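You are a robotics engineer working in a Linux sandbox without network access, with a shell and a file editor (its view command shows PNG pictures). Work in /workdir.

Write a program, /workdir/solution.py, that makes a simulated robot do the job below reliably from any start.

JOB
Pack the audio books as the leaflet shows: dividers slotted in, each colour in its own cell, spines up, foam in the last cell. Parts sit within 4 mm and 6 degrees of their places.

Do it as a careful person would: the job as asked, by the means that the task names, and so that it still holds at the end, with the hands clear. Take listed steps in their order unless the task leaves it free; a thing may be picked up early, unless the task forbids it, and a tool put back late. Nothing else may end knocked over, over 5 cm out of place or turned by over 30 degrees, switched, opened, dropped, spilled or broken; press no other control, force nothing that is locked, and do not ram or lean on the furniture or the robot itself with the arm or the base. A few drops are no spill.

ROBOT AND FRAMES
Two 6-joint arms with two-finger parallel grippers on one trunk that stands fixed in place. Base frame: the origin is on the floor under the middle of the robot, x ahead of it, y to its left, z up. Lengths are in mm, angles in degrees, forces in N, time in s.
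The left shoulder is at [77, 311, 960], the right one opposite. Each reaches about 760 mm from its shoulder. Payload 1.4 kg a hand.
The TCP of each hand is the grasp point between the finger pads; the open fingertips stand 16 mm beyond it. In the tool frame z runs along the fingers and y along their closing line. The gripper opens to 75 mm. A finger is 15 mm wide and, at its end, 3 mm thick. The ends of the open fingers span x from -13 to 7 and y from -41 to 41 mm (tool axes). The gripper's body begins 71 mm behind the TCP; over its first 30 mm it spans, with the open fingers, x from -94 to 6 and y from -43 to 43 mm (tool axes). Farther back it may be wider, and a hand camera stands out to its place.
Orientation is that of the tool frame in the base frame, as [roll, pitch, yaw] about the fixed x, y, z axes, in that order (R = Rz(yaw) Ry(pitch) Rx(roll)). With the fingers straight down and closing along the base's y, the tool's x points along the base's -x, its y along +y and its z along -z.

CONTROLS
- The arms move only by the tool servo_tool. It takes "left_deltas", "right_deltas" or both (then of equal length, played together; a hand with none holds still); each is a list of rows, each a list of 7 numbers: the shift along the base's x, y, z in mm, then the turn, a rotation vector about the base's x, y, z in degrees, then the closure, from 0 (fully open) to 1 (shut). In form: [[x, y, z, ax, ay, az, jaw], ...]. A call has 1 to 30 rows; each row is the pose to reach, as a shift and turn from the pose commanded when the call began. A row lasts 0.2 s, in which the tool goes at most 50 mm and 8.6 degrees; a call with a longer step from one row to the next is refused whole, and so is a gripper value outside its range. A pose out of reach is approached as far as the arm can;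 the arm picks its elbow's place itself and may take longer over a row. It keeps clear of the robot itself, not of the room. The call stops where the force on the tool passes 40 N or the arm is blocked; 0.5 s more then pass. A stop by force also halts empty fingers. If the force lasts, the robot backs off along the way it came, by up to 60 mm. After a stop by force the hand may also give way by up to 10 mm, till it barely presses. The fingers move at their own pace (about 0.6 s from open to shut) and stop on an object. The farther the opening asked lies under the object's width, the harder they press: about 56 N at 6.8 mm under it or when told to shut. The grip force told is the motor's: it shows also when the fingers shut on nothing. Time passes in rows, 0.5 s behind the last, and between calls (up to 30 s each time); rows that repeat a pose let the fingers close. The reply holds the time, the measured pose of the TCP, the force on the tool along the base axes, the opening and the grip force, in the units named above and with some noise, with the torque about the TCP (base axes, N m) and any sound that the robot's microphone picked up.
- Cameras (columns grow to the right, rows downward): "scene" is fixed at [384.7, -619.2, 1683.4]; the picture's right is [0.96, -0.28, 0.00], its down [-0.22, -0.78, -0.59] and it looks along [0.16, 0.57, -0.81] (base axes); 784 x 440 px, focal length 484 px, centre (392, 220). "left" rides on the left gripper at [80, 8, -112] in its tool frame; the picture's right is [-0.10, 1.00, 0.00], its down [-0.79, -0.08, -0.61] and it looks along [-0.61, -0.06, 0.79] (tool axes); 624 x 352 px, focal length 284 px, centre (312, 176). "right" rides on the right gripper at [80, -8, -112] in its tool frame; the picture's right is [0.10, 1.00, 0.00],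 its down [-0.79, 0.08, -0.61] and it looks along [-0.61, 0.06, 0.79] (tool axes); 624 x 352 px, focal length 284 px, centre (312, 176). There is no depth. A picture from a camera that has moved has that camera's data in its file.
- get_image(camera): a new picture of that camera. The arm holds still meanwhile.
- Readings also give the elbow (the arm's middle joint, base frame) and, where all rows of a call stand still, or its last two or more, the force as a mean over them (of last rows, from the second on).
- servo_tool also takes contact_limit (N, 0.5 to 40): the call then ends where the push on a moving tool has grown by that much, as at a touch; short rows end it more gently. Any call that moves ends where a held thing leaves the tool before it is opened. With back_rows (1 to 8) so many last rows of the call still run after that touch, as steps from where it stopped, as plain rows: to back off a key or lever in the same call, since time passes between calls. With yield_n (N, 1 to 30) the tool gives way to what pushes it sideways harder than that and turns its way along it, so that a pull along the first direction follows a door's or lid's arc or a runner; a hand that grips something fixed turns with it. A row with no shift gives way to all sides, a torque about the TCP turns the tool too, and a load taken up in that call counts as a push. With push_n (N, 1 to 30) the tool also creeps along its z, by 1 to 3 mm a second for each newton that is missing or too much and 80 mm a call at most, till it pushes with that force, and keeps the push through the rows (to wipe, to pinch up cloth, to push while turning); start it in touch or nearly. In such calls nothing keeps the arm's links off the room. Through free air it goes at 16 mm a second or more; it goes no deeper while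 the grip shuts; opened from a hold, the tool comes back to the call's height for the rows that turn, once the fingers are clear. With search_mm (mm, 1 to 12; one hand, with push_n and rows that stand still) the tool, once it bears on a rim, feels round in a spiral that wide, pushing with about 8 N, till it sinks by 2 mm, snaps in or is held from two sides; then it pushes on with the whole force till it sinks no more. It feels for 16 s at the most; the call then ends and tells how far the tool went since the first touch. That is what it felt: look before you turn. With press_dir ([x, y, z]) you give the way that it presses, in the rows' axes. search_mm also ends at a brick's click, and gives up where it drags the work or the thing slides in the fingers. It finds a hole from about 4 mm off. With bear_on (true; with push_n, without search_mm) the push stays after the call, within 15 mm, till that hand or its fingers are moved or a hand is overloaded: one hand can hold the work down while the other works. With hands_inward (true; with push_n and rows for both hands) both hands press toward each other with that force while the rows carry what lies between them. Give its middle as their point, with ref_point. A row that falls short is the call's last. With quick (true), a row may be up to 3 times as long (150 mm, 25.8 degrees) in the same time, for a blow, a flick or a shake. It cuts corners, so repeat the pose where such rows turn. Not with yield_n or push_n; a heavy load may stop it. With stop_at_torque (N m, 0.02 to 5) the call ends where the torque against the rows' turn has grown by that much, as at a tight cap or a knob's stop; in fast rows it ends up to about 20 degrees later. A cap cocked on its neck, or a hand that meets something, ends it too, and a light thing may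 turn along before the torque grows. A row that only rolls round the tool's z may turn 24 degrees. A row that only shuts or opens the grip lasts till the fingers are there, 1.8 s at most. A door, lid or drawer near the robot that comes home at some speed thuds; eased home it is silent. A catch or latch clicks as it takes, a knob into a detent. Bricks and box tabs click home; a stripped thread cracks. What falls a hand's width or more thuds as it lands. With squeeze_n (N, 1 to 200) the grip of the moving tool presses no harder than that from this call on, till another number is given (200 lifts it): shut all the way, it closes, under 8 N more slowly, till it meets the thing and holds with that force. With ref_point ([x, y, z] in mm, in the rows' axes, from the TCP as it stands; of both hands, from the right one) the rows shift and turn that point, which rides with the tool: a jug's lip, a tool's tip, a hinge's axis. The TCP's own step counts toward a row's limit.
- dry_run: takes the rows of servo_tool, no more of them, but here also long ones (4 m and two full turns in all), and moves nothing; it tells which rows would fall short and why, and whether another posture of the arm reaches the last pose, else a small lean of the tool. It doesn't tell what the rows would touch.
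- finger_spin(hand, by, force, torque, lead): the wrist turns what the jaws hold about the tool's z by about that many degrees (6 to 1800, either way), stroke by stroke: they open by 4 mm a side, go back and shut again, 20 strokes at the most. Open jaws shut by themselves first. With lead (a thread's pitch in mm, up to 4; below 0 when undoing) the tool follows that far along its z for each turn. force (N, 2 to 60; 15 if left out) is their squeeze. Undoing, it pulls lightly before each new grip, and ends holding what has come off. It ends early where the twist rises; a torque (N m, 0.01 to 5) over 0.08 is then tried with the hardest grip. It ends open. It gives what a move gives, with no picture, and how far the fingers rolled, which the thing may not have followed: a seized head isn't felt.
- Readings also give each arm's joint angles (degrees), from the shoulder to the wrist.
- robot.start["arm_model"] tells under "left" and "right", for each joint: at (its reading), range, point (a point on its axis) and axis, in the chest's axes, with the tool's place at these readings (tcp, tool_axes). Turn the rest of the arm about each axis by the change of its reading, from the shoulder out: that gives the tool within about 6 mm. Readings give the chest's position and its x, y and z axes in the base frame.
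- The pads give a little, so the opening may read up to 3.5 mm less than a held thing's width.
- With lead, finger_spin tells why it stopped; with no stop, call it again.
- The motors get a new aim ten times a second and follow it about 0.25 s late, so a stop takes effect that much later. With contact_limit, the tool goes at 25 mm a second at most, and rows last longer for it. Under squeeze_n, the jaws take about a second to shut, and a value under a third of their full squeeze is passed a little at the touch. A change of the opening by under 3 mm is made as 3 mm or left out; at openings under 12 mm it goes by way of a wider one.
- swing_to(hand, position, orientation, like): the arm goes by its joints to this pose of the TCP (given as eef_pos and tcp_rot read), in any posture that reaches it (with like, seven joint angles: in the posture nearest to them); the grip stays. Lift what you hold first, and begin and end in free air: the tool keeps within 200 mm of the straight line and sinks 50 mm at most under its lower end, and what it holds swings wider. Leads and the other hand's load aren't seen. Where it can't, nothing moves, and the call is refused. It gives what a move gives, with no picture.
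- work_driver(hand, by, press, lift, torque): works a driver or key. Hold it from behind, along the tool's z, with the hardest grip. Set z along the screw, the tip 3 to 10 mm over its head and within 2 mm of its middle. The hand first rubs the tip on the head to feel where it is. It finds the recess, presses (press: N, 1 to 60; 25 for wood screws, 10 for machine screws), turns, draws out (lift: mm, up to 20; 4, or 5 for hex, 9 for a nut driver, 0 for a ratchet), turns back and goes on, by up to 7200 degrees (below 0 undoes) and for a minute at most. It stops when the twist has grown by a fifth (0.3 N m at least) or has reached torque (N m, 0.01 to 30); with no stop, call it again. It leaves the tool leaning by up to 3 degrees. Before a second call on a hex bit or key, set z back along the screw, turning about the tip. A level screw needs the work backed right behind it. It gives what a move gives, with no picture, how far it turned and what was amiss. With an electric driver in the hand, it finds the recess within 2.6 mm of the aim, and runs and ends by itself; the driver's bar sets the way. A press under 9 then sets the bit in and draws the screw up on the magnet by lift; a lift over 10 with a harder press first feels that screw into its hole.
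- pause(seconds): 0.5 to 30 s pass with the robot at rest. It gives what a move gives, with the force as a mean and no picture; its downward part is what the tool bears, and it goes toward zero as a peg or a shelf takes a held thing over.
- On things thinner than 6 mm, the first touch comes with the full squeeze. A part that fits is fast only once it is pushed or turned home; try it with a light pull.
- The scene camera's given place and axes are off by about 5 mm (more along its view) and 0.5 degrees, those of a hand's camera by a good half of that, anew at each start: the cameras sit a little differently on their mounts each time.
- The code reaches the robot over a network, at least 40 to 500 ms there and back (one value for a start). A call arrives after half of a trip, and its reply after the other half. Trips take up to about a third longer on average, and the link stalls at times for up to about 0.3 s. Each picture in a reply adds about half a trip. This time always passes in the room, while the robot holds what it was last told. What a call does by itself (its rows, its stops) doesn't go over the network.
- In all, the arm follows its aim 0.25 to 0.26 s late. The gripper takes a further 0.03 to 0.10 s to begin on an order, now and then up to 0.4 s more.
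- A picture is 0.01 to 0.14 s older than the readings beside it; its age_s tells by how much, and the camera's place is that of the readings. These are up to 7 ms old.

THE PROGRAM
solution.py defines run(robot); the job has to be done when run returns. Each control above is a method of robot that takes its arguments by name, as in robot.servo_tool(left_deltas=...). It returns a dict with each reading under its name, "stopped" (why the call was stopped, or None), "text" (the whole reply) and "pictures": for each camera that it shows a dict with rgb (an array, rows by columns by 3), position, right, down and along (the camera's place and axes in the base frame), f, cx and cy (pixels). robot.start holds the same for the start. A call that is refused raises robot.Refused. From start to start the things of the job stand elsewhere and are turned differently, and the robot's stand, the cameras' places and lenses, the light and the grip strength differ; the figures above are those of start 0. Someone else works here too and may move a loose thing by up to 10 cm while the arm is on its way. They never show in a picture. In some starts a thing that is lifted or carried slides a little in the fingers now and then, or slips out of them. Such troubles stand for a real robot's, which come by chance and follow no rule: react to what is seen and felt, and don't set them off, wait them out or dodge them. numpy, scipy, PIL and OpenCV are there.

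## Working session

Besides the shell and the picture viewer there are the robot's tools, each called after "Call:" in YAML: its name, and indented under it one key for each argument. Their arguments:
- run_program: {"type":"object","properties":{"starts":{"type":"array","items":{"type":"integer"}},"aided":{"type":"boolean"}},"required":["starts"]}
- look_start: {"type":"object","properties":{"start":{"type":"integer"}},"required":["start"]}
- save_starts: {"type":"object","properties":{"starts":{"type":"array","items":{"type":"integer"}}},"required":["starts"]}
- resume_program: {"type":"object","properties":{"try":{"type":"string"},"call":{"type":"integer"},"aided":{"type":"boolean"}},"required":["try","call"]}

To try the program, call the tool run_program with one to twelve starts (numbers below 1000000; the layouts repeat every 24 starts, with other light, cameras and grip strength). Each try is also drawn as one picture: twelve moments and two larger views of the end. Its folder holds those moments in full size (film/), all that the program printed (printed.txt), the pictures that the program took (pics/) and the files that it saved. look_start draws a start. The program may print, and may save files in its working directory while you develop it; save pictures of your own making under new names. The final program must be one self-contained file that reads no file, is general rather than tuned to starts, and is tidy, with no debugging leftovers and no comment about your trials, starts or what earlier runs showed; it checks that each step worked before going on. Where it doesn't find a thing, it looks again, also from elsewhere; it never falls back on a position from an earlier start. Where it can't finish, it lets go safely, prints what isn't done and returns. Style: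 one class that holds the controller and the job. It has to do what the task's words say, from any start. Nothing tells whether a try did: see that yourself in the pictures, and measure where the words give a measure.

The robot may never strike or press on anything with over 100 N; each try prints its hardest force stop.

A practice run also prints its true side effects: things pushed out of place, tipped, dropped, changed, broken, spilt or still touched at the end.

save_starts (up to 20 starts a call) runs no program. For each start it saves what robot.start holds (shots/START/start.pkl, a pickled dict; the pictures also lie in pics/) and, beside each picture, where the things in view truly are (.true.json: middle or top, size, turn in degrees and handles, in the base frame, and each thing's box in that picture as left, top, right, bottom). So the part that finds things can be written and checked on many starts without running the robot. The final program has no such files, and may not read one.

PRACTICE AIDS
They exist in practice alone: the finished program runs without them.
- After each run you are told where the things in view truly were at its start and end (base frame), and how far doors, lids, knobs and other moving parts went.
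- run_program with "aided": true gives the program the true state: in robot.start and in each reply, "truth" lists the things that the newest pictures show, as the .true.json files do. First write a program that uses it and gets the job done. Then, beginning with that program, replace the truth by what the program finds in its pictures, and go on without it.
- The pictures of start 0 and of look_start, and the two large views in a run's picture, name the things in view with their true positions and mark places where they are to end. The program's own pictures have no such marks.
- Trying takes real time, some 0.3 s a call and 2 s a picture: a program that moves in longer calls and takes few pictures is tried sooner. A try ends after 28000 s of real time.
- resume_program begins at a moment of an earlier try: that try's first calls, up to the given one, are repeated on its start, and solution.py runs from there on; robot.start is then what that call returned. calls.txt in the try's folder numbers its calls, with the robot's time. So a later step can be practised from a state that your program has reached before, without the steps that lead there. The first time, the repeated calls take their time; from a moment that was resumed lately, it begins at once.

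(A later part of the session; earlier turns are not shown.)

```bash
cd /workdir; cat src/c_survey.py src/c_tsearch.py
```

```text
    # ------------------------------------------------------------ finding things

    def overview(self):
        """A scene picture of the whole work area, put together from several poses of the arms."""
        area = np.array([(x, y, TABLE + 30) for x in range(280, 800, 25) for y in range(-380, 500, 25)])
        whole = self.snap(self.scene)
        pixels = project(whole, apply(inverse(self.frame(self.scene)), area))
        for _ in range(4):
            unseen = pixels[look_up(whole.hidden[None], pixels)]
            if len(unseen) < 0.03 * len(area):
                break
            for arm in self.arms:
                if not look_up(self.arm_mask(whole, arm, self.frame(arm), arm.angles)[None], unseen).any():
                    continue
                options = [hand_pose((x, arm.side * y, 1010), arm.side * azimuth, tilt)
                           for x, y, azimuth, tilt in ((250, 480, 0, 0), (300, 130, -20, 0), (290, 300, 0, 0),
                                                       (480, 440, 0, 25), (480, 150, -20, 25))]
                hiding = [look_up(self.arm_mask(whole, arm, hand, self.solve(arm, hand)[0])[None], unseen).sum()
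                          for hand in options]
                self.travel(arm, self.within_reach(arm, options[np.argmin(hiding)]))
            view = self.snap(self.scene)
            fresh = whole.hidden & ~view.hidden
            whole.rgb[fresh], whole.hidden[fresh] = view.rgb[fresh], False
        return prepared(whole)

    @staticmethod
    def tint(view, kind):
        """How well each pixel's colour suits wood, foam, card or a cassette's colour."""
        rgb = blurred(view.rgb, 1)
        light = np.log(rgb.mean(2) / np.percentile(rgb[~view.hidden].mean(1), 85) + 0.01)
        shade, level, spread, give = LOOKS.get(kind) or (SHADES[kind], -0.4, 0.3, 0.9)
        miss = np.sum((hue(rgb) - hue(shade)) ** 2, axis=2) / spread ** 2 + ((light - level) / give) ** 2
        return 0.5 * np.exp(-0.5 * miss) * ~view.hidden

    def best_place(self, view, thing, xs, ys, yaws, tint=None, free=None):
        """Where a thing standing on the table fits a picture best, and how well."""
        places, scores = self.sweep(view, thing, xs, ys, yaws, tint)
        if free is not None:
            scores = np.where(free(places), scores, -1)
        x, y, yaw = places[scores.argmax()]
        return pose((x, y, TABLE), (0, 0, yaw)), scores.max()

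    def find_rack(self, view, arm):
        """Adds the rack on this arm's side, with the parts that stand in it."""
        cassettes, dividers = rack_slots(arm.side)
        full = np.vstack([rack_shape(arm.side)[:1]]
                         + [part_shape("cassette") + (x, y, BOARD) for x, y in cassettes]
                         + [part_shape("cross")[:1] + (x, y, BOARD) for x, y in dividers])
        rack = self.add_thing("rack", full, None, pose(), np.zeros(6))
        place, score = self.best_place(view, rack, range(300, 620, 4), arm.side * np.arange(130, 480, 4), (-4, 0, 4))
        self.reset(rack, None, place, STANDING * 10)
        rack.shape, rack.name, rack.lost = rack_shape(arm.side), arm.name + " rack", score < 0.15
        self.racks.append(rack)
        for x, y in cassettes:
            self.add_part("cassette", rack, (x, y, BOARD), (0.7, 0.5, 0.1, 0.4, 0.05, 0.3))
        for x, y in dividers:
            self.add_part("cross", rack, (x, y, BOARD), (1.0, 0.6, 0.1, 3.0, 0.05, 0.3))

    def add_part(self, kind, parent, position, spread):
        part = self.add_thing(kind, part_shape(kind), parent, pose(position), spread)
        part.colour, part.hues, part.grip, part.cell, part.spot, part.lanes = kind, [], None, None, None, (0, 0)
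        self.parts.append(part)
        return part

    def find_box(self, view):
        self.box = self.add_thing("box", box_shape(), None, pose(), np.zeros(6))
        place, score = self.best_place(view, self.box, range(330, 790, 6), range(-170, 260, 6), range(-90, 90, 4),
                                       self.tint(view, "box"))
        self.reset(self.box, None, place, STANDING * 10)
        self.box.lost = score < 0.35

    def check(self, view, holder):
        """Measures the box or a rack with what is in it."""
        if self.measure(view, self.family(holder)) < MATCH - 0.05:
            self.lose(holder)
            raise Trouble(f"the {holder.name} isn't where it was")

    def find_again(self, holder):
        """Looks around the last place of the box or a rack: in the scene picture, then with the hands' cameras."""
        x, y, yaw = self.ground(holder)
        around = np.arange(-130, 131, 5)
        whole = Record(kind=holder.kind, parent=None, place=pose(), states=self.certain, shape=np.vstack(
            [holder.shape] + [np.sort(apply(self.relative(part, holder), corners(part.shape)), axis=0)[None, [0, -1]]
                              for part in self.family(holder)[1:]]))
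        for arm in (None, *self.arms):
            if arm is not None:
                self.park(self.other(arm))
            view = self.overview() if arm is None else self.look_at(arm, np.array([x, y]), distance=380)
            place, _ = self.best_place(view, whole, x + around, y + around, yaw + np.arange(-45, 46, 3))
            self.reset(holder, None, place, STANDING * 8)
            try:
                self.check(view, holder)
                arm = self.nearest_arm(place[:, 3])
                self.park(self.other(arm))
                return self.check(self.look_at(arm, place[:, 3]), holder)
            except Trouble:
                self.back_off()
        self.reset(holder, None, pose((x, y, TABLE), (0, 0, yaw)), np.zeros(6))
        holder.lost = True
        raise Trouble(f"the {holder.name} isn't found")

    def find_holders(self):
        for holder in (*self.racks, self.box):
            if holder.lost:
                self.find_again(holder)

    def holder_under(self, place):
        """The rack or box over which a pose lies, if any."""
        return next((holder for holder in (*self.racks, self.box)
                     if clearance(self.ground(holder), footprint(holder.shape), (*place[:2, 3], 0), (0, 0)) < 0), None)

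    def find_foam(self, view):
        """Finds the foam block standing on the table or on a rack. If it isn't seen, it is searched for later."""
        def free(places):
            return np.min([clearance(places, footprint(self.foam.shape), self.ground(other), footprint(other.shape))
                           for other in [self.box] + self.parts[:-1]], axis=0) > -8

        place, score = self.best_place(view, self.foam, range(300, 800, 5), range(-300, 380, 5),
                                       range(-90, 90, 10), self.tint(view, "foam"), free)
        rack = self.holder_under(place)
        self.reset(self.foam, None, moved(place, (0, 0, BOARD * bool(rack))), (8, 8, 2, 0.1, 0.1, 6))
        self.attach(self.foam, rack)
        if score < 0.3:
            self.lose(self.foam)

    def note_colours(self, view):
        solids = [(self.relative(thing, view.camera), thing.shape) for thing in self.known()]
        length, thickness, height = SIZES["cassette"]
        spine = [(x, y, height) for x in np.linspace(4 - length / 2, length / 2 - 4, 20) for y in (-5, -2, 2, 5)]
        ends = [(end * length / 2, y, z) for end in (-1, 1) for y in (-4, 0, 4) for z in np.linspace(25, height - 4, 10)]
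        for part in self.parts:
            if part.kind == "cassette":
                points = apply(self.relative(part, view.camera), spine + ends)
                points = points[points[:, 2] > 25]
                depth = cast(np.zeros(3), points / points[:, 2:], solids)[0]
                pixels = project(view, points[np.abs(depth - points[:, 2]) < 1])
                column, row = np.rint(pixels[look_up(~view.hidden[None], pixels)]).astype(int).T
                part.hues += list(hue(view.rgb[row, column]))

    def sort_colours(self):
        """Names the cassettes' colours, two of each. Lettering and glare make many samples pale."""
        cassettes = [part for part in self.parts if part.kind == "cassette"]
        names, costs = list(SHADES) * 2, []
        for part in cassettes:
            if len(part.hues) < 20:
                raise Trouble("a cassette's colour isn't seen")
            hues = np.array(part.hues)
            strong = np.median(hues[np.argsort(np.linalg.norm(hues, axis=1))[len(hues) // 2:]], axis=0)
            costs.append([np.sum((strong - hue(SHADES[name])) ** 2) for name in names])
        for part, column in zip(cassettes, linear_sum_assignment(costs)[1]):
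            part.colour, part.name = names[column], names[column] + " cassette"

    def comb_evidence(self, view, part):
        """How much better the comb's shape fits a divider than a cross divider's."""
        matches = []
        for kind in ("comb", "cross"):
            part.shape = part_shape(kind)
            matches.append(self.fit(view, [part], least=np.inf))
        return np.nan_to_num(matches[0] - matches[1])

    def survey(self):
        """Finds everything in the scene picture, then lets each hand learn its errors on it."""
        self.mean, self.covariance = (each.copy() for each in self.prior)
        self.things, self.parts, self.racks = [], [], []
        view = self.overview()
        for arm in self.arms:
            self.find_rack(view, arm)
        self.find_box(view)
        self.find_holders()
        self.foam = self.add_part("foam", None, (0, 0, 0), np.zeros(6))
        self.find_foam(view)
        if self.fit(view, self.standing(), least=0.3) >= 0.3:
            self.note_colours(view)
        votes = {part: 0.0 for part in self.parts if part.kind == "cross"}
        for arm, rack in zip(self.arms, self.racks):
            self.park(self.other(arm))
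            x, y, _ = self.ground(rack)
            seen = 0
            for ahead, inward, height, azimuth, tilt in ((-115, 0, 250, 0, 0), (-90, 120, 200, -25, 8),
                                                         (-40, 190, 220, 15, 15), (0, 60, 210, 60, 20)):
                view = self.look_from(arm, hand_pose((x + ahead, y - arm.side * inward, TABLE + height),
                                                     -arm.side * azimuth, tilt))
                if self.measure(view, self.standing()) >= MATCH:
                    seen += 1
                    self.note_colours(view)
                    for part in votes:
                        votes[part] += self.comb_evidence(view, part) if part.parent is rack else 0
            if seen < 2:
                raise Trouble(f"the {arm.name} hand's camera doesn't recognise the table")
        comb = max(votes, key=votes.get)
        comb.kind, comb.colour, comb.shape = "comb", "comb", part_shape("comb")
        for part in votes:
            part.name = part.kind + " divider"
        self.sort_colours()


    # ------------------------------------------------------------ searching for a part that has fallen or was moved

    def search(self, part):
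        """Looks for a part around its last place, then all over the table, and at last for a half hidden one."""
        last, clear = self.frame(part), SIZES[part.kind][0]
        rounds = [(last[:3, 3], spread, clear) for spread in (40, 85)]
        rounds += [(self.ground(holder) + (ahead, 0, 0), 85, 1.2 * clear + 20)
                   for ahead in (0, 190) for holder in (*self.racks, self.box)]
        for centre, spread, least in [*rounds, (last[:3, 3], 25, 80)]:
            if self.locate(part, self.search_views(part, centre), centre, heading(last), spread) > least:
                return self.attach(part, self.holder_under(self.frame(part)))
            self.reset(part, None, last, np.zeros(6))
            part.lost = True
        raise Postponed(f"the {part.name} isn't found")

    def search_views(self, part, centre):
        """Pictures of a place from three sides, in which the known things are recognised."""
        arm, views = self.nearest_arm(centre), []
        self.park(self.other(arm))
        for turn in np.array([-55, 55, 0, -30, 30]) + self.random.uniform(-8, 8, 5):
            view = self.look_at(arm, centre, turn)
            if not self.measure(view, self.standing()) < MATCH - 0.05:
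                view.camera = Record(kind="camera", name=arm.name, parent=None, place=self.frame(arm.camera),
                                     states=self.certain)
                views.append(view)
            if len(views) == 3:
                return views
        for holder in (*self.racks, self.box):
            if holder.match < MATCH:
                self.lose(holder)
        raise Trouble(f"the things around the {part.name} aren't where they were")

    def add_evidence(self, view, part):
        """Adds to a view the depth of the known things, and the colour and edges that they don't explain."""
        things, shape = self.standing(), view.hidden.shape
        rows, columns = np.mgrid[:shape[0]:2, :shape[1]:2]
        rays = np.c_[(np.c_[columns.ravel(), rows.ravel()] - view.centre) / view.focal, np.ones(rows.size)]
        hits = cast(np.zeros(3), rays, [(self.relative(thing, view.camera), thing.shape) for thing in things])
        depth, solid, face = (cv2.resize(each.reshape(rows.shape), shape[::-1], interpolation=cv2.INTER_NEAREST)
                              for each in (np.minimum(hits[0], 2000), hits[1], hits[2]))
        view.depth = (depth + np.array([-4 if thing in self.parts else 5 for thing in things])[solid]) * ~view.hidden
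        view.tint = 2 * self.tint(view, part.colour)
        for number in np.unique(solid[~view.hidden]):
            region = (solid == number) & ~view.hidden
            view.tint[region] -= min(np.percentile(view.tint[region], 80), 0.85)
        view.tint = np.maximum(view.tint, -0.1) - 0.15
        expected = cv2.morphologyEx((3 * solid + face).astype(np.int16), cv2.MORPH_GRADIENT, np.ones((3, 3))) > 0
        weight = 1 - 0.6 * np.minimum(2 * blurred(expected.astype(np.float32), 1.5), 1)
        view.novel = [np.minimum(maps, maps * weight) - 0.05 for maps in (view.coarse, view.fine)]

    def relief(self, centre):
        """Heights of the known things around a place, in 2 mm cells: of their cores, and with a margin."""
        heights = np.full((1, 300, 300), TABLE, np.float32)
        for thing in self.standing():
            for cuboid in thing.shape:
                points = apply(self.frame(thing), corners(cuboid[None]))
                cells, mask = np.rint((points[:, :2] - centre[:2]) / 2 + 150), np.zeros((300, 300), np.uint8)
                cv2.fillConvexPoly(mask, cv2.convexHull(cells.astype(np.int32)), 1)
                heights[0] = np.maximum(heights[0], mask * points[:, 2].max())
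        maps = np.array([cv2.erode(heights[0], np.ones((3, 3))), cv2.dilate(heights[0], np.ones((5, 5)))])
        return Record(maps=maps - TABLE, corner=centre[:2] - 300)

    @staticmethod
    def gaps_below(relief, size, places):
        """How far a block is above the cores and above the margins of what is under it."""
        points = edge_points(np.outer((-0.5, 0.5), size)[None], 7).point.astype(np.float32)
        points = points @ places[:, :3, :3].swapaxes(1, 2).astype(np.float32) + places[:, None, :3, 3]
        cells = (points[..., :2] - relief.corner) / 2
        return [np.min(points[..., 2] - look_up(relief.maps, cells, layer), axis=1) - TABLE for layer in (0, 1)]

    def pose_scores(self, views, size, places, fine=False):
        """How well a block of this size suits the views at each pose of its middle, by colour and by edges."""
        faces, edges = face_points(size, 16), edge_points(np.outer((-0.5, 0.5), size)[None], 13)
        scores = np.zeros(len(places))
        for view in views:
            matrices = (inverse(self.frame(view.camera)) @ places).astype(np.float32)
            turns, shifts = matrices[:, :3, :3].swapaxes(1, 2), matrices[:, None, :3, 3]
            eyes = -shifts @ matrices[:, :3, :3]
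            points = faces.point.astype(np.float32) @ turns + shifts
            pixels, depths = project(view, points), np.maximum(points[..., 2], 100)
            areas = np.maximum(np.sum((eyes - faces.point) * faces.area, axis=2), 0) * view.focal ** 2 / depths ** 3
            seen = depths < look_up(view.depth[None], pixels)
            scores += np.sum(seen * areas * look_up(view.tint[None], pixels), axis=1) / 15
            points = edges.point.astype(np.float32) @ turns + shifts
            pixels = project(view, points)
            tangents = project(view, points + edges.along.astype(np.float32) @ turns) - pixels
            layers = direction_layer(tangents.reshape(-1, 2) @ [[0, 1], [-1, 0]]).reshape(len(places), -1)
            outline = ((eyes - edges.point) * edges.normals > 0).sum(2)
            seen = (points[..., 2] < look_up(view.depth[None], pixels)) * np.array([0, 1, 0.4])[outline]
            scores += 13 * np.sum(seen * np.linalg.norm(tangents, axis=2)
                                  * look_up(view.novel[int(fine)], pixels, layers), axis=1)
        return scores

    def drawn_poses(self, relief, size, centre, yaw, spread, count=4000):
        """Random poses of a block's middle around a place, resting on whatever is there."""
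        def mixed(shares, *choices):
            return np.choose(self.random.choice(len(shares), count, p=shares), choices)

        anyhow, about = self.random.uniform(-90, 90, (3, count)), self.random.normal(size=(3, count))
        angles = np.c_[mixed((0.3, 0.3, 0.4), 0, 90, anyhow[0]),
                       mixed((0.5, 0.45, 0.05), 0, 10 * about[1], anyhow[1]),
                       mixed((0.3, 0.3, 0.4), yaw + 2 * about[2], yaw + 15 * about[2], anyhow[2])]
        around = mixed((0.3, 0.7), 12, spread)[:, None] * self.random.normal(size=(count, 2))
        places = poses(np.c_[centre[:2] + around, np.zeros(count)], Rotation.from_euler("xyz", angles, degrees=True))
        places[:, 2, 3] = -mixed((0.6, 0.4), *self.gaps_below(relief, size, places))
        return places

    def likeliest_pose(self, views, size, centre, yaw, spread):
        """The pose of a block's middle and its score: the best of many drawn ones, improved step by step."""
        relief = self.relief(centre)
        places = [self.drawn_poses(relief, size, centre, yaw, spread) for _ in range(10)]
        scores = np.concatenate([self.pose_scores(views, size, part) for part in places])
        places = np.vstack(places)[np.argsort(-scores)]
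        for step, kept in zip(np.geomspace(7, 0.5, 16), np.geomspace(200, 20, 16).astype(int)):
            noise = step * self.random.normal(size=(kept, 30, 6)) * (self.random.uniform(size=(kept, 30, 6)) < 0.5)
            noise[:, 0], noise = 0, noise.reshape(-1, 6)
            trials = np.repeat(places[:kept], 30, axis=0) @ poses(
                noise[:, :3], Rotation.from_rotvec(noise[:, 3:] * 2 / size[[2, 0, 0]]))
            cores, margins = self.gaps_below(relief, size, trials)
            trials[:, 2, 3] += np.maximum(-cores - 3, 0) - np.maximum(margins - 3, 0)
            scores = self.pose_scores(views, size, trials, step < 1.3).reshape(kept, -1)
            places = trials[np.arange(kept) * 30 + scores.argmax(1)][np.argsort(-scores.max(1))]
        return places[0], scores.max()

    def locate(self, part, views, centre, yaw, spread):
        """Finds a part's pose in the views, and which of its long edges is its top. Returns how well it shows."""
        size = np.array(SIZES[part.kind])
        for view in views:
            self.add_evidence(view, part)
        middle, score = self.likeliest_pose(views, size, centre, yaw, spread)
        ways = [middle @ pose(turn=(roll, 0, 0)) @ pose((0, 0, -size[2] / 2)) for roll in (0, 180)]
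        place = max(ways, key=lambda way: self.marks_seen(part, views, way) + 0.3 * way[2, 2])
        self.reset(part, None, place, (2, 2, 2, 2, 1, 1))
        matches = [self.fit(view, [part]) for view in views]
        away = np.linalg.norm(middle[:2, 3] - centre[:2])
        return score - max(away - 1.5 * spread, 0) - 200 * max(1.15 - np.nansum(matches), 0)

    def marks_seen(self, part, views, place):
        """How much the picture on a cassette's face, or a divider's slots, stand out where this pose has them."""
        length, thickness, height = SIZES[part.kind]
        plain = [(x, z) for x in np.linspace(3 - length / 2, length / 2 - 3, 12) for z in (3, height - 3)]
        marks = {"cassette": itertools.product(range(15, 47, 5), range(12, 60, 6)), "foam": plain,
                 "comb": itertools.product((-PITCH, 0, PITCH), range(28, 46, 2)),
                 "cross": itertools.product((0,), range(3, 22))}[part.kind]
        marks, contrasts = list(marks), [0]
        for view in views:
            matrix = inverse(self.frame(view.camera)) @ place
            eye = apply(inverse(matrix), (0, 0, 0))
            face, colours = np.sign(eye[1]), []
            for spots in (plain, marks):
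                points = apply(matrix, [(face * x, face * thickness / 2, z) for x, z in spots])
                pixels = project(view, points)
                column, row = np.rint(pixels[points[:, 2] < look_up(view.depth[None], pixels)]).astype(int).T
                colours.append(view.features[row, column])
            if min(map(len, colours)) > 6:
                unlike = np.linalg.norm(colours[1] - np.median(colours[0], axis=0), axis=1)
                contrasts.append(np.tanh(unlike / 0.6).mean() * abs(eye[1]) / np.linalg.norm(eye))
        return sum(contrasts) * (part.kind != "foam")
```

```bash
cd /workdir; cat src/d_move.py src/e_box.py
```

```text
    # ------------------------------------------------------------ moving

    PLAY = np.array([0.2, 0.86, 0.47, 0.36, 0.35, 0.28])  # how far a moving joint trails its command
    SAG = np.array([0, -0.14, 0, -0.1, 0, 0])
    JITTER = np.array([0.14, 0.3, 0.6, 0.54, 0.26, 0.26])  # smaller steps get only a part of the lead

    def send(self, arm, aims, pace=40.0, rest=1, **options):
        """Runs through commanded poses in straight lines and rests some rows. Returns False if one was out of reach."""
        rows, last = [], arm.command
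        for aim in aims:
            step = offset(last, aim).reshape(2, 3)
            count = int(np.max(np.linalg.norm(step, axis=1) / (pace, min(6.5, pace / 2)))) + 1
            rows += [moved(last, *step * k / count) for k in range(1, count + 1)]
            last = aim
        rows += [last] * rest
        for first in range(0, len(rows), 30):
            batch, before = rows[first:first + 30], arm.reading
            reply = self.robot.servo_tool(**self.deltas(arm, batch), **options)
            for each in self.arms:
                self.take_reading(each, reply)
            arm.command = batch[-1]
            if reply["stopped"]:
                arm.command, arm.trim = arm.reading, np.zeros(6)
            load = self.load(arm)
            if load and ("left the tool" in reply["text"] or arm.width < 0.4 * arm.held):
                self.lose(load)
                back = (before - arm.reading)[:2, 3]
                load.place[:2, 3] += back * min(1, OVERRUN / (np.linalg.norm(back) + 1))
                raise Trouble(f"the {load.name} slipped out of the fingers")
            if reply["stopped"]:
                raise Trouble(f"the {arm.name} hand ran into something")
            if "as far as" in reply["text"]:
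                self.anchor(arm)
                return False
        return True

    def anchor(self, arm):
        """After a row that fell short, the commanded pose isn't known. This commands one just within reach."""
        arm.command, arm.trim = moved(arm.reading, 6 * self.inward(arm, arm.reading)), np.zeros(6)
        turn = Rotation.from_matrix(arm.command[:3, :3]).as_euler("xyz", degrees=True)
        try:
            self.take_reading(arm, self.robot.swing_to(hand=arm.name, position=arm.command[:3, 3].tolist(),
                                                       orientation=turn.tolist(), like=arm.posture))
        except self.robot.Refused:
            arm.command = arm.reading

    @staticmethod
    def inward(arm, hand):
        """The level direction from a hand's pose to its shoulder."""
        way = (arm.pivots[0] - hand[:3, 3]) * (1, 1, 0)
        return way / np.linalg.norm(way)

    @staticmethod
    def deltas(arm, poses):
        closure = np.clip(1 - arm.opening / OPENING, 0, 1)
        rows = [[*offset(arm.command, each), closure] for each in poses]
        return {arm.name + "_deltas": np.round(rows, 3).tolist()}

    def drive(self, arm, aims, pace=40.0, rest=1):
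        """Takes the hand through poses as they are read. Each joint is led by as much as it trails."""
        commands, last = [], arm.reading
        for aim in aims:
            rates = self.jacobian(arm, self.solve(arm, aim)[0])
            steps = np.linalg.lstsq(rates, offset(last, aim), rcond=None)[0]
            lead = rates @ (self.SAG + self.PLAY * np.clip(steps / self.JITTER, -1, 1)) + arm.trim
            commands += [moved(each, lead[:3], lead[3:]) for each in (last, aim)]
            last = aim
        return self.send(arm, commands, pace, rest)

    def shift(self, arm, step, pace=8.0):
        self.drive(arm, [moved(arm.reading, step)], pace)

    def set_jaws(self, arm, opening, **options):
        arm.opening = opening
        self.send(arm, [arm.command], **options)

    def travel(self, arm, goal, opening=OPENING):
        """Goes to a true pose: up to a safe height, across, and down. An empty hand takes this opening."""
        if not self.load(arm):
            arm.opening = opening
        start, end, aims = self.frame(arm), self.as_read(arm, goal), []
        if np.abs(offset(start, goal) * (1, 1, 0, 2, 2, 2)).max() > 22:
            ends = [self.as_read(arm, self.lifted(arm, hand)) for hand in (start, goal)]
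            first, last = (self.solve(arm, aim)[0] for aim in ends)
            for angles in np.linspace(first, last, 2 + int(np.abs(last - first).max() / 30))[1:-1]:
                hand = self.true_pose(arm, angles, self.chain(arm, angles)[0], self.mean[arm.states])
                aims.append(self.as_read(arm, self.lifted(arm, hand)))
            low = [self.headroom(arm, hand) > 5 for hand in (start, goal)]
            aims = ends[:1] * int(low[0]) + aims + ends[1:] * int(low[1])
        for skipped in range(len(aims) + 1):
            arrived = self.drive(arm, aims[skipped:] + [end], rest=5)
            if arrived or self.headroom(arm, self.frame(arm)) > 20 + SLIDE * bool(self.load(arm)):
                break
        miss = offset(arm.reading, end)
        if np.abs(miss).max() > (45 if arrived else 25):
            raise Trouble(f"the {arm.name} hand can't go where it should")
        if arrived and np.abs(miss).max() > 7:
            arm.command = moved(arm.command, -miss[:3], -miss[3:])
            self.drive(arm, [end], rest=3)

    def headroom(self, arm, hand):
        """How far this pose has to be raised for the hand and its load to pass over everything."""
        points = [apply(hand, np.vstack(hand_hulls(arm.opening)))]
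        points += [apply(hand @ self.relative(part, arm), corners(part.shape)) - (0, 0, SLIDE)
                   for part in self.family(arm)[1:]]
        return CRUISE - np.vstack(points)[:, 2].min()

    def lifted(self, arm, hand):
        """This pose at the safe height or above, and as much nearer as the arm needs there."""
        return self.within_reach(arm, moved(hand, (0, 0, max(self.headroom(arm, hand), 0))), spare=2)

    def rise(self, arm, least=0.0):
        """Goes up to the safe height, and at least this far. It goes straight as far as the arm can."""
        hand = self.frame(arm)
        height = max(self.headroom(arm, hand) + 5, least)
        if height > 5:
            self.glide(arm, [self.within_reach(arm, moved(hand, (0, 0, up)), spare=0)
                             for up in (min(0.8 * height, 50), height)], pace=12)

    def settle(self, arm, goal, across, other, point=(0, 0, 0)):
        """Corrects the hand in free air till a point of it is near its place: across the fingers, and otherwise."""
        target, scatter, trim = self.as_read(arm, goal), np.repeat((1.5, 0.3), 3), arm.trim
        for leeway in np.linspace(1, 2, 12):
            miss = np.abs(apply(inverse(target) @ arm.reading, point) - point) / (other, across, other)
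            if max(miss.max(), np.abs(offset(arm.reading, target)[3:]).max() / 0.6) < leeway:
                return
            if not self.drive(arm, [target], pace=8):
                break
            step = offset(arm.reading, target)
            arm.trim = np.clip(arm.trim + 0.7 * step - 0.5 * np.clip(step, -scatter, scatter), -5 * scatter, 5 * scatter)
        if np.abs(offset(arm.reading, target)).max() > 6:
            arm.trim = trim
            raise Trouble(f"the {arm.name} hand doesn't get to its place")

    def glide(self, arm, goals, pace=5.0):
        """Goes through true poses. Returns by how much the hand stays over the last one."""
        correction = self.as_read(arm, goals[-1]) @ inverse(goals[-1])
        self.drive(arm, [correction @ goal for goal in goals], pace)
        return self.frame(arm)[2, 3] - goals[-1][2, 3]

    def push(self, arm, goal, tolerance=0.0, point=(0, 0, 0), tries=4, pace=5.0):
        """Goes to a pose against resistance: each try adds to the command what is still missing."""
        target = self.as_read(arm, goal)
        for _ in range(tries):
            step = offset(arm.reading, target)
            self.send(arm, [moved(arm.command, step[:3], step[3:])], pace)
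            if np.all(np.abs(apply(arm.reading, point) - apply(target, point)) < tolerance):
                break

    def wiggle(self, arm, point, shift, turn, sink):
        """Circles and turns about a point of the hand, wider and wider, while bearing down."""
        centre, aims = apply(arm.reading, point), []
        for k in range(1, 15):
            size, angle = min(k / 10, (14 - k) / 2, 1), k * 2 * np.pi / 5
            step = (size * shift * np.cos(angle), size * shift * np.sin(angle), -sink * min(k / 3, 1))
            swivel = (0, 0, size * turn * np.sin(k * np.pi / 2))
            aims.append(pose(centre + step, swivel) @ pose(-centre) @ arm.reading)
        self.drive(arm, aims)

    def can_run(self, arm, goals):
        """Asks the robot whether the hand can pass through these true poses."""
        correction = arm.reading @ inverse(self.frame(arm))
        reply = self.robot.dry_run(**self.deltas(arm, [correction @ goal for goal in goals]))
        return "short" not in reply["text"]

    def distance(self, points, thing):
        """About how near these points come to a thing."""
        local = apply(inverse(self.frame(thing)), points)[:, None]
        return np.maximum(thing.shape[:, 0] - local, local - thing.shape[:, 1]).max(2).min(initial=np.inf)

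    def room_for(self, points, ignored=None):
        """The least distance from these points to the table and to all things but one."""
        low = points[points[:, 2] < CRUISE + 30]
        return min(points[:, 2].min() - TABLE,
                   *(self.distance(low, thing) for thing in self.standing() if thing is not ignored))

    def other(self, arm):
        return self.arms[arm is self.arms[0]]

    def nearest_arm(self, point):
        return min(self.arms, key=lambda arm: (bool(self.load(arm)), np.linalg.norm(arm.pivots[0, :2] - point[:2])))

    def within_reach(self, arm, hand, spare=6):
        """This pose in the air, drawn as much nearer as the arm needs, and lower where it is high up."""
        for _ in range(20):
            if self.reaches(arm, hand, spare):
                break
            hand = moved(hand, 10 * self.inward(arm, hand) - (0, 0, 4 * (self.headroom(arm, hand) < -30)))
        return hand

    def look_from(self, arm, hand):
        self.travel(arm, self.within_reach(arm, hand))
        return self.snap(arm.camera)

    def look_at(self, arm, point, turn=0.0, distance=300.0):
        """A picture of a place, with the hand turned aside from the arm's direction."""
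        x, y = point[:2] - arm.pivots[0, :2]
        tilt = np.clip((np.hypot(x, y) - 430) / 8, 0, 35) + abs(turn) / 5
        hand = hand_pose((*point[:2], TABLE + 25), np.degrees(np.arctan2(y, x)) + turn, tilt)
        hand = hand @ pose((0.42 * distance - 80, 0, 112 - 0.91 * distance))
        return self.look_from(arm, moved(hand, (0, 0, max(self.headroom(arm, hand) + 20, 0))))

    def stand_by(self, arm, part=None, visited=None):
        """Takes a hand beside the box, from where its camera sees a face of the part that the other one packs.

        It is parked instead if the other hand is too near that post, or is about to visit a point too near it.
        """
        spot = part.spot * (1, 0.6) if part else (0, 0)
        azimuth = -arm.side * (48 if part and part.kind == "comb" else 88)
        post = pose((*apply(self.frame(self.box), (*spot, 0))[:2], TABLE), (0, 0, azimuth))
        post = self.within_reach(arm, post @ hand_pose((-228, 0, 235), 0, 32))
        busy = [self.frame(self.other(arm))[1, 3]] + ([] if visited is None else [visited[1]])
        if min(arm.side * (post[1, 3] - np.array(busy))) < 175:
            self.park(arm)
        elif np.abs(offset(self.frame(arm), post)).max() > 25:
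            self.travel(arm, post)

    def park(self, arm):
        place = hand_pose((270, arm.side * 440, 1000))
        if np.abs(offset(self.frame(arm), place)).max() > 25:
            self.travel(arm, place)

    def back_off(self):
        """Takes both hands straight up, out of whatever they are in."""
        for arm in self.arms:
            if self.load(arm) is self.box is not None:
                self.lose(self.box)
            if arm.opening == 0 and not self.load(arm):
                self.set_jaws(arm, min(max(arm.width, arm.held) + 16, OPENING))
            self.rise(arm)

    def persist(self, step, *arguments, tries=4):
        """Runs a step, and after trouble backs off and runs it again."""
        for attempt in range(1, tries + 1):
            try:
                if attempt > 1:
                    self.back_off()
                return step(*arguments)
            except (Trouble, self.robot.Refused) as trouble:
                if attempt == tries or isinstance(trouble, Postponed):
                    raise Trouble(str(trouble)) from None
                print("Trying again:", trouble)

    # ------------------------------------------------------------ bringing the box within reach

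    def work_place(self):
        """Between the racks, as near the robot and its middle as the room there allows."""
        left, right = (self.ground(rack) for rack in self.racks)
        spare = RACK_HALF[1] + BOX_HALF[1] + 18
        return np.array([max((left[0] + right[0]) / 2 - 45, 410), np.clip(0, right[1] + spare, left[1] - spare), 0])

    def box_route(self, goal):
        """Poses that take the box to the goal, clear of other things and no farther out than it stands."""
        start, count = self.ground(self.box), 4000
        shares = np.sort(self.random.uniform(size=(count, 2, 1)), axis=1)
        detours = self.random.normal(size=(count, 2, 3)) * (35, 30, 15) * np.linspace(0, 1.3, count)[:, None, None]
        nodes = [np.tile(start, (count, 1)), *(start + shares * (goal - start) + detours).swapaxes(0, 1),
                 np.tile(goal, (count, 1))]
        ways = np.concatenate([np.linspace(a, b, 8, axis=1) for a, b in zip(nodes, nodes[1:])], axis=1)
        gaps = np.min([clearance(ways, BOX_HALF, self.ground(thing), footprint(thing.shape))
                       for thing in self.standing() if thing.parent is None and thing is not self.box], axis=0)
        turn = np.radians(ways[..., 2])
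        extent = np.abs(np.cos(turn)) * BOX_HALF[0] + np.abs(np.sin(turn)) * BOX_HALF[1]
        far, near = ways[..., 0] + extent, ways[..., 0] - extent
        beyond = np.maximum(far - np.maximum(far[:, :1], far[:, -1:] + 40),
                            np.minimum(near[:, :1], near[:, -1:]) - near)
        lengths = np.linalg.norm(np.diff(ways, axis=1) * (1, 1, 2), axis=2)
        tolls = 1 + np.maximum(30 - gaps, 0) ** 2 / 50 + np.maximum(beyond, 0) ** 2 / 10
        best = np.sum(tolls[:, 1:] * lengths, axis=1).argmin()
        run = np.r_[0, np.cumsum(lengths[best])]
        marks = np.linspace(0, run[-1], int(run[-1] / 35) + 2)
        route = np.transpose([np.interp(marks, run, column) for column in ways[best].T])
        return [pose((x, y, TABLE), (0, 0, yaw)) for x, y, yaw in route]

    def wall_grip(self, poses):
        """The hand and its grip on a wall with which the box gets farthest along these poses."""
        middle = np.array(BOX_HALF) - (WALL + LINER) / 2
        spots = [(x, side * middle[1], 0) for x in (-75, -25, 25, 75) for side in (-1, 1)]
        spots += [(side * middle[0], y, 90) for y in (-58, -20, 20, 58) for side in (-1, 1)]
        options = []
        for arm, (x, y, way), back in itertools.product(self.arms, spots, (0, 180)):
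            for tilt in (10, 20, 30, 38, 45):
                grip = hand_pose((x, y, RIM - 24 + finger_drop(tilt)), way + back, tilt)
                if self.load(arm) or not self.reaches(arm, moved(poses[0] @ grip, (0, 0, 55))):
                    continue
                steps = len(list(itertools.takewhile(
                    lambda place: self.reaches(arm, moved(place @ grip, (0, 0, 25))), poses)))
                options.append((steps - tilt / 60 - np.hypot(x, y) / 100, steps, arm, grip))
        for _, steps, arm, grip in sorted(options, key=lambda option: -option[0])[:40]:
            hands = [place @ grip for place in poses[:steps]]
            swept = [apply(hand, hand_points(44)) for hand in hands[::2] + hands[-1:]]
            if (steps > 1 and self.room_for(np.vstack(swept), self.box) > 5
                    and self.can_run(arm, [moved(hands[0], (0, 0, 55)), *hands, moved(hands[-1], (0, 0, 55))])):
                return arm, grip, steps
        return None

    def bring_box(self, leeway):
        """Slides the box to the work place, with as many grips as that takes and as its walls allow."""
        for _ in range(6):
            self.find_holders()
            if abs(self.ground(self.box)[2]) > 90 and self.label_side is None:
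                self.reframe(self.box, pose(turn=(0, 0, 180)))
            goal = self.work_place()
            if np.all(np.abs(self.ground(self.box) - goal) < leeway):
                return
            poses = self.box_route(goal)
            choice = self.wall_grip(poses)
            if choice is None:
                return
            arm, grip, steps = choice
            self.park(self.other(arm))
            self.slide_box(arm, grip, poses[:steps])

    def slide_box(self, arm, grip, poses):
        self.travel(arm, moved(poses[0] @ grip, (0, 0, 55)), 44)
        self.check(self.snap(arm.camera), self.box)
        hand = self.frame(self.box) @ grip
        self.settle(arm, moved(hand, (0, 0, 34)), 3, 4)
        if self.glide(arm, [hand]) > 12 or not abs(self.close(arm) - WALL - LINER) < 4:
            self.lose(self.box)
            raise Trouble("the fingers missed the box's wall")
        self.attach(self.box, arm)
        grip, middle = inverse(self.box.place), self.box.place[:3, 3]
        for place in poses[1:]:
            self.push(arm, place @ grip, 4, middle, tries=5 if place is poses[-1] else 1, pace=10)
        x, y, yaw = self.ground(self.box)
        self.reset(self.box, None, pose((x, y, TABLE), (0, 0, yaw)), STANDING * 7)
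        self.drive(arm, [arm.reading])
        self.set_jaws(arm, 44)
        self.rise(arm, 60)
        self.check(self.look_from(arm, hand_pose((x - 90, y + arm.side * 40, TABLE + 215), -arm.side * 10, 12)), self.box)

    def read_label(self):
        """Notes on which end of the box its grey label is: -1 for the one that faces the robot."""
        self.bring_box(leeway=(9, 9, 3))
        arm = self.arms[0]
        self.stand_by(self.other(arm))
        x, y, yaw = self.ground(self.box)
        view = self.look_from(arm, hand_pose((x - 120, y + 20, TABLE + 170), yaw, 8))
        self.check(view, self.box)
        warmth = []
        for ys in (np.linspace(-35, 35, 15), np.r_[-80:-58:3, 58:80:3]):
            points = [(-BOX_HALF[0], y, z) for y in ys for z in range(26, 40, 3)]
            pixels = project(view, apply(self.relative(self.box, arm.camera), points))
            warmth.append(np.median(look_up(hue(view.rgb).sum(2)[None], pixels)))
        self.label_side = -1 if warmth[0] < warmth[1] - 0.2 else 1
```

```bash
cd /workdir; cat src/f_take.py
```

```text
    # ------------------------------------------------------------ taking parts

    def close(self, arm, squeeze=200):
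        """Shuts the fingers and returns the width of what is between them."""
        self.set_jaws(arm, 0, squeeze_n=squeeze)
        arm.held = arm.width
        return arm.width

    def packing_slack(self, arm, part, grip):
        """The arm's slack on the way into the part's place with this grip."""
        way = self.way_in(part, arm)
        places = way.over, way.level[-1], self.goal(part, arm)
        return min(self.slack(arm, self.frame(self.box) @ place @ grip) for place in places)

    def top_grips(self, part, arm, leans=(0,), fits=((BITE, 19),)):
        """Grips over a part's top edge, each with its cost and whether it serves for packing the part."""
        size = SIZES[part.kind]
        ends = [(end * (size[0] / 2 - 12), tilt) for end in (-1, 1) for tilt in (5, 20, 35)]
        for along, tilt in (*SPOTS[part.kind], *ends):
            slack = -9
            if (along, tilt) in SPOTS[part.kind]:
                slack = self.packing_slack(arm, part, top_grip(size, along, tilt)[0])
            for turn, lean, (bite, spare) in itertools.product((0, 180), leans, fits):
                serves = slack > -1 and bite > 10 and (part.kind != "foam" or abs(lean) < 20)
                hand, opening = top_grip(size, along, tilt, lean, bite, spare)
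                cost = tilt + 2 * abs(lean) + 5 * (BITE - bite) + 3 * (19 - spare)
                yield Record(arm=arm, turn=pose(turn=(0, 0, turn)), side=pose(), size=size, roll=0, lean=lean,
                             hand=hand, opening=opening, serves=serves,
                             cost=cost + (8 * max(7 - slack, 0) if serves else 150))

    @staticmethod
    def other_grips(part, arm):
        """Grips on a part that has fallen over. They leave room for the other hand to take it by its top."""
        for roll, along, tilt, turn in itertools.product((90, -90, 180), (0, -30, 30), range(0, 41, 8), (0, 180)):
            side, size = rolled(part.kind, roll)
            for bite, spare in ((BITE, 19), (9, 8)):
                hand, opening = top_grip(size, along, tilt, 0, bite, spare)
                yield Record(arm=arm, turn=pose(turn=(0, 0, turn)), side=side, size=size, roll=roll, lean=0,
                             hand=hand, opening=opening, serves=False,
                             cost=260 + 2 * tilt + abs(along) + 5 * (BITE - bite))

    def choose_grip(self, part):
        """The plainest grip on the part where it is. One that also serves for packing it is preferred."""
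        place, options, best = self.frame(part), [], None
        for arm in self.arms:
            options += self.top_grips(part, arm, (0, -12, 12, -22, 22, -30, 30, -38, 38),
                                      ((BITE, 19), (BITE, 8), (12, 8), (7, 8)))
            options += self.other_grips(part, arm)
        for option in sorted(options, key=lambda option: option.cost):
            if best and option.cost >= best.cost:
                break
            block_, grip = place @ option.turn @ option.side, option.side @ option.hand
            hand = block_ @ option.hand
            if max(hand[2, 2], -block_[2, 2]) > -0.4:
                continue
            points = apply(hand, hand_points(option.opening))
            room = self.room_for(points, part)
            slack = self.slack(option.arm, hand) if room > 0 else 0
            if slack > 0:
                slack = min(slack, self.slack(option.arm, moved(hand, (0, 0, 90))) + 2)
                room = min(room, *(self.room_for(points + up * block_[:3, 2], part) for up in (20, 55)))
            option.cost += 8 * max(7 - slack, 0) + 10 * max(2.5 - room, 0)
            if (min(slack, room) > 0 and (not best or option.cost < best.cost)
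                    and (not option.roll or self.plan_handover(part, option.arm, grip, option.size[1]))):
                best = option
        return best

    def take(self, part):
        """Picks a part up from where it stands or lies."""
        choice = self.choose_grip(part)
        if choice is None:
            freed = self.drag(part) or self.make_room(part)
            self.lose(part)
            raise (Trouble if freed else Postponed)(f"the {part.name} can't be gripped where it is")
        arm, holder = choice.arm, part.parent
        self.reframe(part, choice.turn)
        self.stand_by(self.other(arm), part, self.ground(part))
        self.travel(arm, self.over(part, choice, 55), choice.opening)
        self.loosen(part, (0.5, 0.3, 0.1, 0.3, 0.1, 0.2) if holder else (2, 2, 1, 1, 0.5, 1))
        view = self.snap(arm.camera)
        if holder:
            self.check(view, holder)
        else:
            self.measure(view, self.standing())
        if part.match < 0.3:
            self.lose(part)
            raise Trouble(f"the {part.name} isn't where it was")
        lean = np.degrees(np.arcsin(self.frame(part)[2, 1]))
        if part.kind in DIVIDERS and abs(lean) < 11 and choice.opening > 20 and not choice.lean:
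            # The fingers right a divider that leans in its slot: held slanting, it jams between the rails.
            self.reframe(part, pose((0, 0, 7), (-lean, 0, 0)) @ pose((0, 0, -7)))
        try:
            self.line_up(part, choice)
            self.grip(part, choice)
            self.lift(part, holder)
        except Trouble:
            self.lose(part)
            raise

    def lift(self, part, holder):
        """Lifts a gripped part. If the hand stays too low, the part is stuck in its holder, and is put back."""
        arm, start = part.parent, self.frame(part.parent)
        self.rise(arm)
        if part.kind in DIVIDERS and holder and self.headroom(arm, self.frame(arm)) > 18:
            self.glide(arm, [start])
            self.lose(holder)
            raise Trouble(f"the {part.name} is stuck in the {holder.name}")

    def drag(self, part):
        """Draws a part that lies flat to where there is more room, with the fingertips pressed on it.

        Returns whether there was such a place.
        """
        place, (_, thickness, height) = self.frame(part), SIZES[part.kind]
        if abs(place[2, 1]) < 0.9:
            return False
        top = apply(place, (0, np.sign(place[2, 1]) * thickness / 2, height / 2))
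        arm, points = self.nearest_arm(top), apply(place, edge_points(part.shape, 8).point)
        x, y = top[:2] - arm.pivots[0, :2]
        hands = [hand_pose(top + (0, 0, finger_drop(tilt)), np.degrees(np.arctan2(y, x)) + turn, tilt)
                 for tilt in range(0, 61, 10) for turn in (0, -30, 30, -60, 60)]
        hands = [hand for hand in hands if self.reaches(arm, moved(hand, (0, 0, 40)), 3)
                 and self.room_for(apply(hand, hand_points(8)), part) > 2]
        edge = min(points[:, 0].min(), *(self.ground(rack)[0] - RACK_HALF[0] for rack in self.racks))
        tight = min(self.room_for(points + (0, 0, 3), part), 0) - 1

        def merit(step):
            far = np.linalg.norm(top[:2] + step[:2] - arm.pivots[0, :2]) - 520
            return min(self.room_for(points + step + (0, 0, 30), part), 30) - max(far, 0) / 3 - np.linalg.norm(step) / 25

        def free(step):
            return (points[:, 0].min() + step[0] >= edge and self.room_for(points + step + (0, 0, 3), part) > tight
                    and self.room_for(apply(hands[0], hand_points(8)) + step, part) > 1
                    and self.reaches(arm, moved(hands[0], step), 3))

        steps = [step for angle in np.radians(np.arange(0, 360, 15)) if hands for step in itertools.takewhile(
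            free, np.outer(np.arange(12, 190, 12), (np.cos(angle), np.sin(angle), 0)))]
        step = max(steps, key=merit, default=np.zeros(3))
        if merit(step) < merit(np.zeros(3)) + 3:
            return False
        self.park(self.other(arm))
        self.travel(arm, moved(hands[0], (0, 0, 40)), 8)
        self.settle(arm, moved(hands[0], (0, 0, 15)), 4, 4)
        self.reset(part, None, moved(place, step), np.zeros(6))
        part.lost = True
        self.glide(arm, [moved(hands[0], (0, 0, -PRESS)), moved(hands[0], step - (0, 0, PRESS)),
                         moved(hands[0], step + (0, 0, 15))], pace=6)
        self.rise(arm)
        return True

    def make_room(self, part):
        """Sets aside a cassette that keeps the fingers from a divider. Returns whether there was one."""
        points = apply(self.frame(part), edge_points(part.shape, 5).point)
        costs = {other: self.distance(points, other) for other in self.standing()
                 if part.kind in DIVIDERS and other.kind in ("cassette", "foam")}
        neighbours = [other for other in costs if costs[other] < 30 and self.choose_grip(other)]
        for other in neighbours:
            other.lost = True
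            choice = self.choose_grip(part)
            other.lost = False
            costs[other] += choice.cost if choice else 1000
        if neighbours:
            self.persist(self.clear_away, min(neighbours, key=costs.get))
        return bool(neighbours)

    def clear_away(self, part):
        if part.lost:
            self.search(part)
        if part.parent not in self.arms:
            self.take(part)
        self.set_down(part)

    def over(self, part, choice, height):
        """The hand's pose at this distance before a grip."""
        return self.frame(part) @ choice.side @ pose((0, 0, height)) @ choice.hand

    def line_up(self, part, choice):
        """Brings the open fingers exactly in front of a part that has just been measured."""
        _, width, height = choice.size
        self.settle(choice.arm, self.over(part, choice, min(BITE, height) + 7), min((choice.opening - width) / 7, 1.8), 3)

    def shortfall(self, part, choice):
        return (inverse(choice.side) @ self.relative(choice.arm, part) - choice.hand)[2, 3]

    def grip(self, part, choice):
        """Takes the open fingers down around a part, and shuts them."""
        arm, (_, width, height) = choice.arm, choice.size
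        self.glide(arm, [self.over(part, choice, -4 * (height < 10))])
        if self.shortfall(part, choice) > 7:
            self.wiggle(arm, np.zeros(3), 3, 0, 8)
        if self.shortfall(part, choice) > 8:
            raise Trouble(f"the fingers don't get down to the {part.name}")
        squeeze = 12 if part.kind == "foam" else 20 if choice.roll else 200
        if not 0.3 * width < self.close(arm, squeeze) < width + 3:
            raise Trouble(f"the fingers missed the {part.name}")
        self.attach(part, arm)
        part.grip = choice
        if choice.roll:
            return self.loosen(part, (1, 2, 2, 4, 2, 2), inverse(part.place)[:3, 3])
        hand = inverse(part.place)
        tilt = np.degrees(np.arctan2(hand[0, 2], np.hypot(hand[1, 2], hand[2, 2])))
        spread = np.array([0.7, 0.25, 0.7, 0.3, 0.5, 0.2]) + abs(choice.lean) / 38 * np.array([3, 0.5, 6, 3, 3, 1])
        self.reset(part, arm, inverse(hand_pose(hand[:3, 3] * (1, 0, 1), 0, tilt)), spread, axes=[1, 3, 5])

    def plan_handover(self, part, giver, grip, width):
        """A grip for the other hand, and a pose in the air where it can take the part from this grip."""
        taker, own = self.other(giver), apply(grip, hand_points(width + 10))
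        for choice in sorted(self.top_grips(part, taker), key=lambda option: option.cost):
            hands = [choice.turn @ pose((0, 0, up)) @ choice.hand for up in (0, 25, 90)]
            if part.kind in DIVIDERS and not choice.serves:
                break
            if min(gap_to_hand(apply(inverse(hand), own), choice.opening) for hand in hands) < 8:
                continue
            count = 3000
            places = poses(self.random.uniform((330, -130, 0), (520, 130, 0), (count, 3)),
                           Rotation.from_quat(self.random.normal(size=(count, 4))))
            points = np.vstack([apply(hand, np.vstack(hand_hulls(OPENING))) for hand in (grip, hands[0])]
                               + [corners(part.shape)])
            places[:, 2, 3] = CRUISE + SLIDE - (places[:, 2, :3] @ points.T).min(1)
            wrists = [places @ hand @ (0, 0, -200, 1) for hand in (grip, hands[0])]
            apart = giver.side * (wrists[0][:, 1] - wrists[1][:, 1])
            lowest = np.minimum(*(wrist[:, 2] for wrist in wrists))
            facing = np.minimum(*(-(places @ hand)[:, 0, 0] + (places @ hand)[:, 0, 2] for hand in (grip, hands[0])))
            places = places[(apart > 150) & (lowest > CRUISE + 80) & (facing > 0)][:40]
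            slacks = [min(self.slack(giver, place @ grip), self.slack(taker, place @ hands[0]),
                          self.slack(taker, place @ hands[2]) + 4) for place in places]
            if max(slacks, default=0) > 10:
                return choice, places[np.argmax(slacks)]
        return None

    def hand_over(self, part):
        """Passes a part to the other hand, which takes it by its top edge."""
        giver, taker = part.parent, self.other(part.parent)
        self.park(taker)
        self.measure_load(part, self.snap(giver.camera))
        plan = self.plan_handover(part, giver, self.relative(giver, part), giver.width)
        if plan is None:
            self.set_down(part)
            raise Trouble(f"the {part.name} can't be passed to the other hand")
        choice, place = plan
        self.travel(giver, place @ self.relative(giver, part))
        self.reframe(part, choice.turn)
        try:
            self.travel(taker, self.over(part, choice, 90), choice.opening)
            self.loosen(giver, (3, 3, 3, 1, 1, 1))
            for height in (60, 40):
                self.glide(taker, [self.over(part, choice, height)], pace=10)
                self.measure_load(part, self.snap(giver.camera))
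                if not self.measure_load(part, self.snap(taker.camera)) >= MATCH:
                    raise Trouble(f"the {taker.name} hand doesn't see the {part.name} in the other")
            self.line_up(part, choice)
            self.grip(part, choice)
        except Trouble:
            self.withdraw(taker, choice.opening)
            raise
        self.withdraw(giver, min(giver.width + 25, OPENING))

    def withdraw(self, arm, opening):
        """Opens a hand in the air, draws it back along its fingers and parks it."""
        self.set_jaws(arm, opening)
        self.shift(arm, -55 * self.frame(arm)[:3, 2])
        self.park(arm)

    def free_places(self, part):
        """Where a held part may be put: between the rails of the racks' divider slots, or on the bare table."""
        arm, (length, width, _) = part.parent, part.grip.size
        lanes = [self.frame(rack) @ pose((x, side * 87, BOARD)) for rack, side in zip(self.racks, (1, -1))
                 for x in (-55, 0, 55) if width < 20 and abs(x) + length / 2 < 120]
        x, y, _ = self.ground(self.box)
        spots = np.array([(x + ahead, y + aside, 0) for ahead in range(-60, 230, 10) for aside in range(-170, 171, 10)])
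        left, right = (self.ground(rack)[1] for rack in self.racks)
        gaps = np.min([clearance(spots, (length / 2, width / 2), self.ground(thing), footprint(thing.shape))
                       for thing in self.standing() if thing.parent is None], axis=0)
        costs = np.linalg.norm(spots[:, :2] - arm.pivots[0, :2], axis=1) - 6 * np.minimum(gaps, 32)
        free = (gaps > 20) & (right + RACK_HALF[1] < spots[:, 1]) & (spots[:, 1] < left - RACK_HALF[1])
        places = [pose((x, y, TABLE)) for x, y, _ in spots[free][np.argsort(costs[free])]] + lanes
        return [place @ inverse(part.grip.side) for place in places]

    def put_aside(self, part, opening):
        """Lowers a held part onto a free place, the way up that it was gripped, and opens the fingers this far."""
        arm, grip = part.parent, self.relative(part.parent, part)
        points = np.vstack([apply(grip, hand_points(opening)), edge_points(part.shape, 5).point])
        for place in self.free_places(part):
            if (self.reaches(arm, moved(place @ grip, (0, 0, 60)))
                    and self.room_for(apply(place, points) + (0, 0, 5)) > 1.5):
                break
        else:
            raise Trouble(f"there is no room to set the {part.name} down")
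        holder = self.holder_under(place)
        place = inverse(self.frame(holder)) @ place
        self.stand_by(self.other(arm), visited=(self.frame(holder) @ place)[:3, 3])
        self.travel(arm, moved(self.frame(holder) @ place @ grip, (0, 0, 90)))
        view = self.snap(arm.camera)
        for each in (*self.racks, self.box):
            self.check(view, each)
        self.measure_load(part, view, slide=2.0)
        hand = self.frame(holder) @ place @ self.relative(arm, part)
        self.settle(arm, moved(hand, (0, 0, 26)), 2, 4)
        self.glide(arm, [moved(hand, (0, 0, -2))], pace=4)
        self.reset(part, holder, place, (3, 2, 1, 1, 0.3, 1))
        self.set_jaws(arm, opening)

    def set_down(self, part):
        arm = part.parent
        self.put_aside(part, min(part.grip.size[1] + 20, OPENING))
        self.rise(arm)

    def regrip(self, part):
        """Rests a divider on its edge and shifts the fingers on it. It would fall over if it were let go."""
        arm = part.parent
        self.put_aside(part, 12)
        self.grip(part, min(self.top_grips(part, arm), key=lambda option: option.cost))
        self.rise(arm)

    def well_held(self, part):
        """Whether the grip on a part serves for packing it, as the part now sits between the fingers."""
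        hand = self.relative(part.parent, part)
        bite = SIZES[part.kind][2] - apply(hand, hand_hulls(0)[0])[:, 2].min()
        return (part.grip.serves and bite > 7 and abs(hand[0, 2] - part.grip.hand[0, 2]) < 0.25
                and self.packing_slack(part.parent, part, hand) > -4)

    def fetch(self, part):
        """Gets a part into a hand, in a grip that serves for packing it."""
        for _ in range(4):
            if part.parent not in self.arms:
                self.take(part)
            if self.well_held(part):
                return
            if part.grip.roll:
                self.hand_over(part)
            elif part.kind in DIVIDERS:
                self.regrip(part)
            else:
                self.set_down(part)
        raise Trouble(f"no grip on the {part.name} serves for packing it")
```

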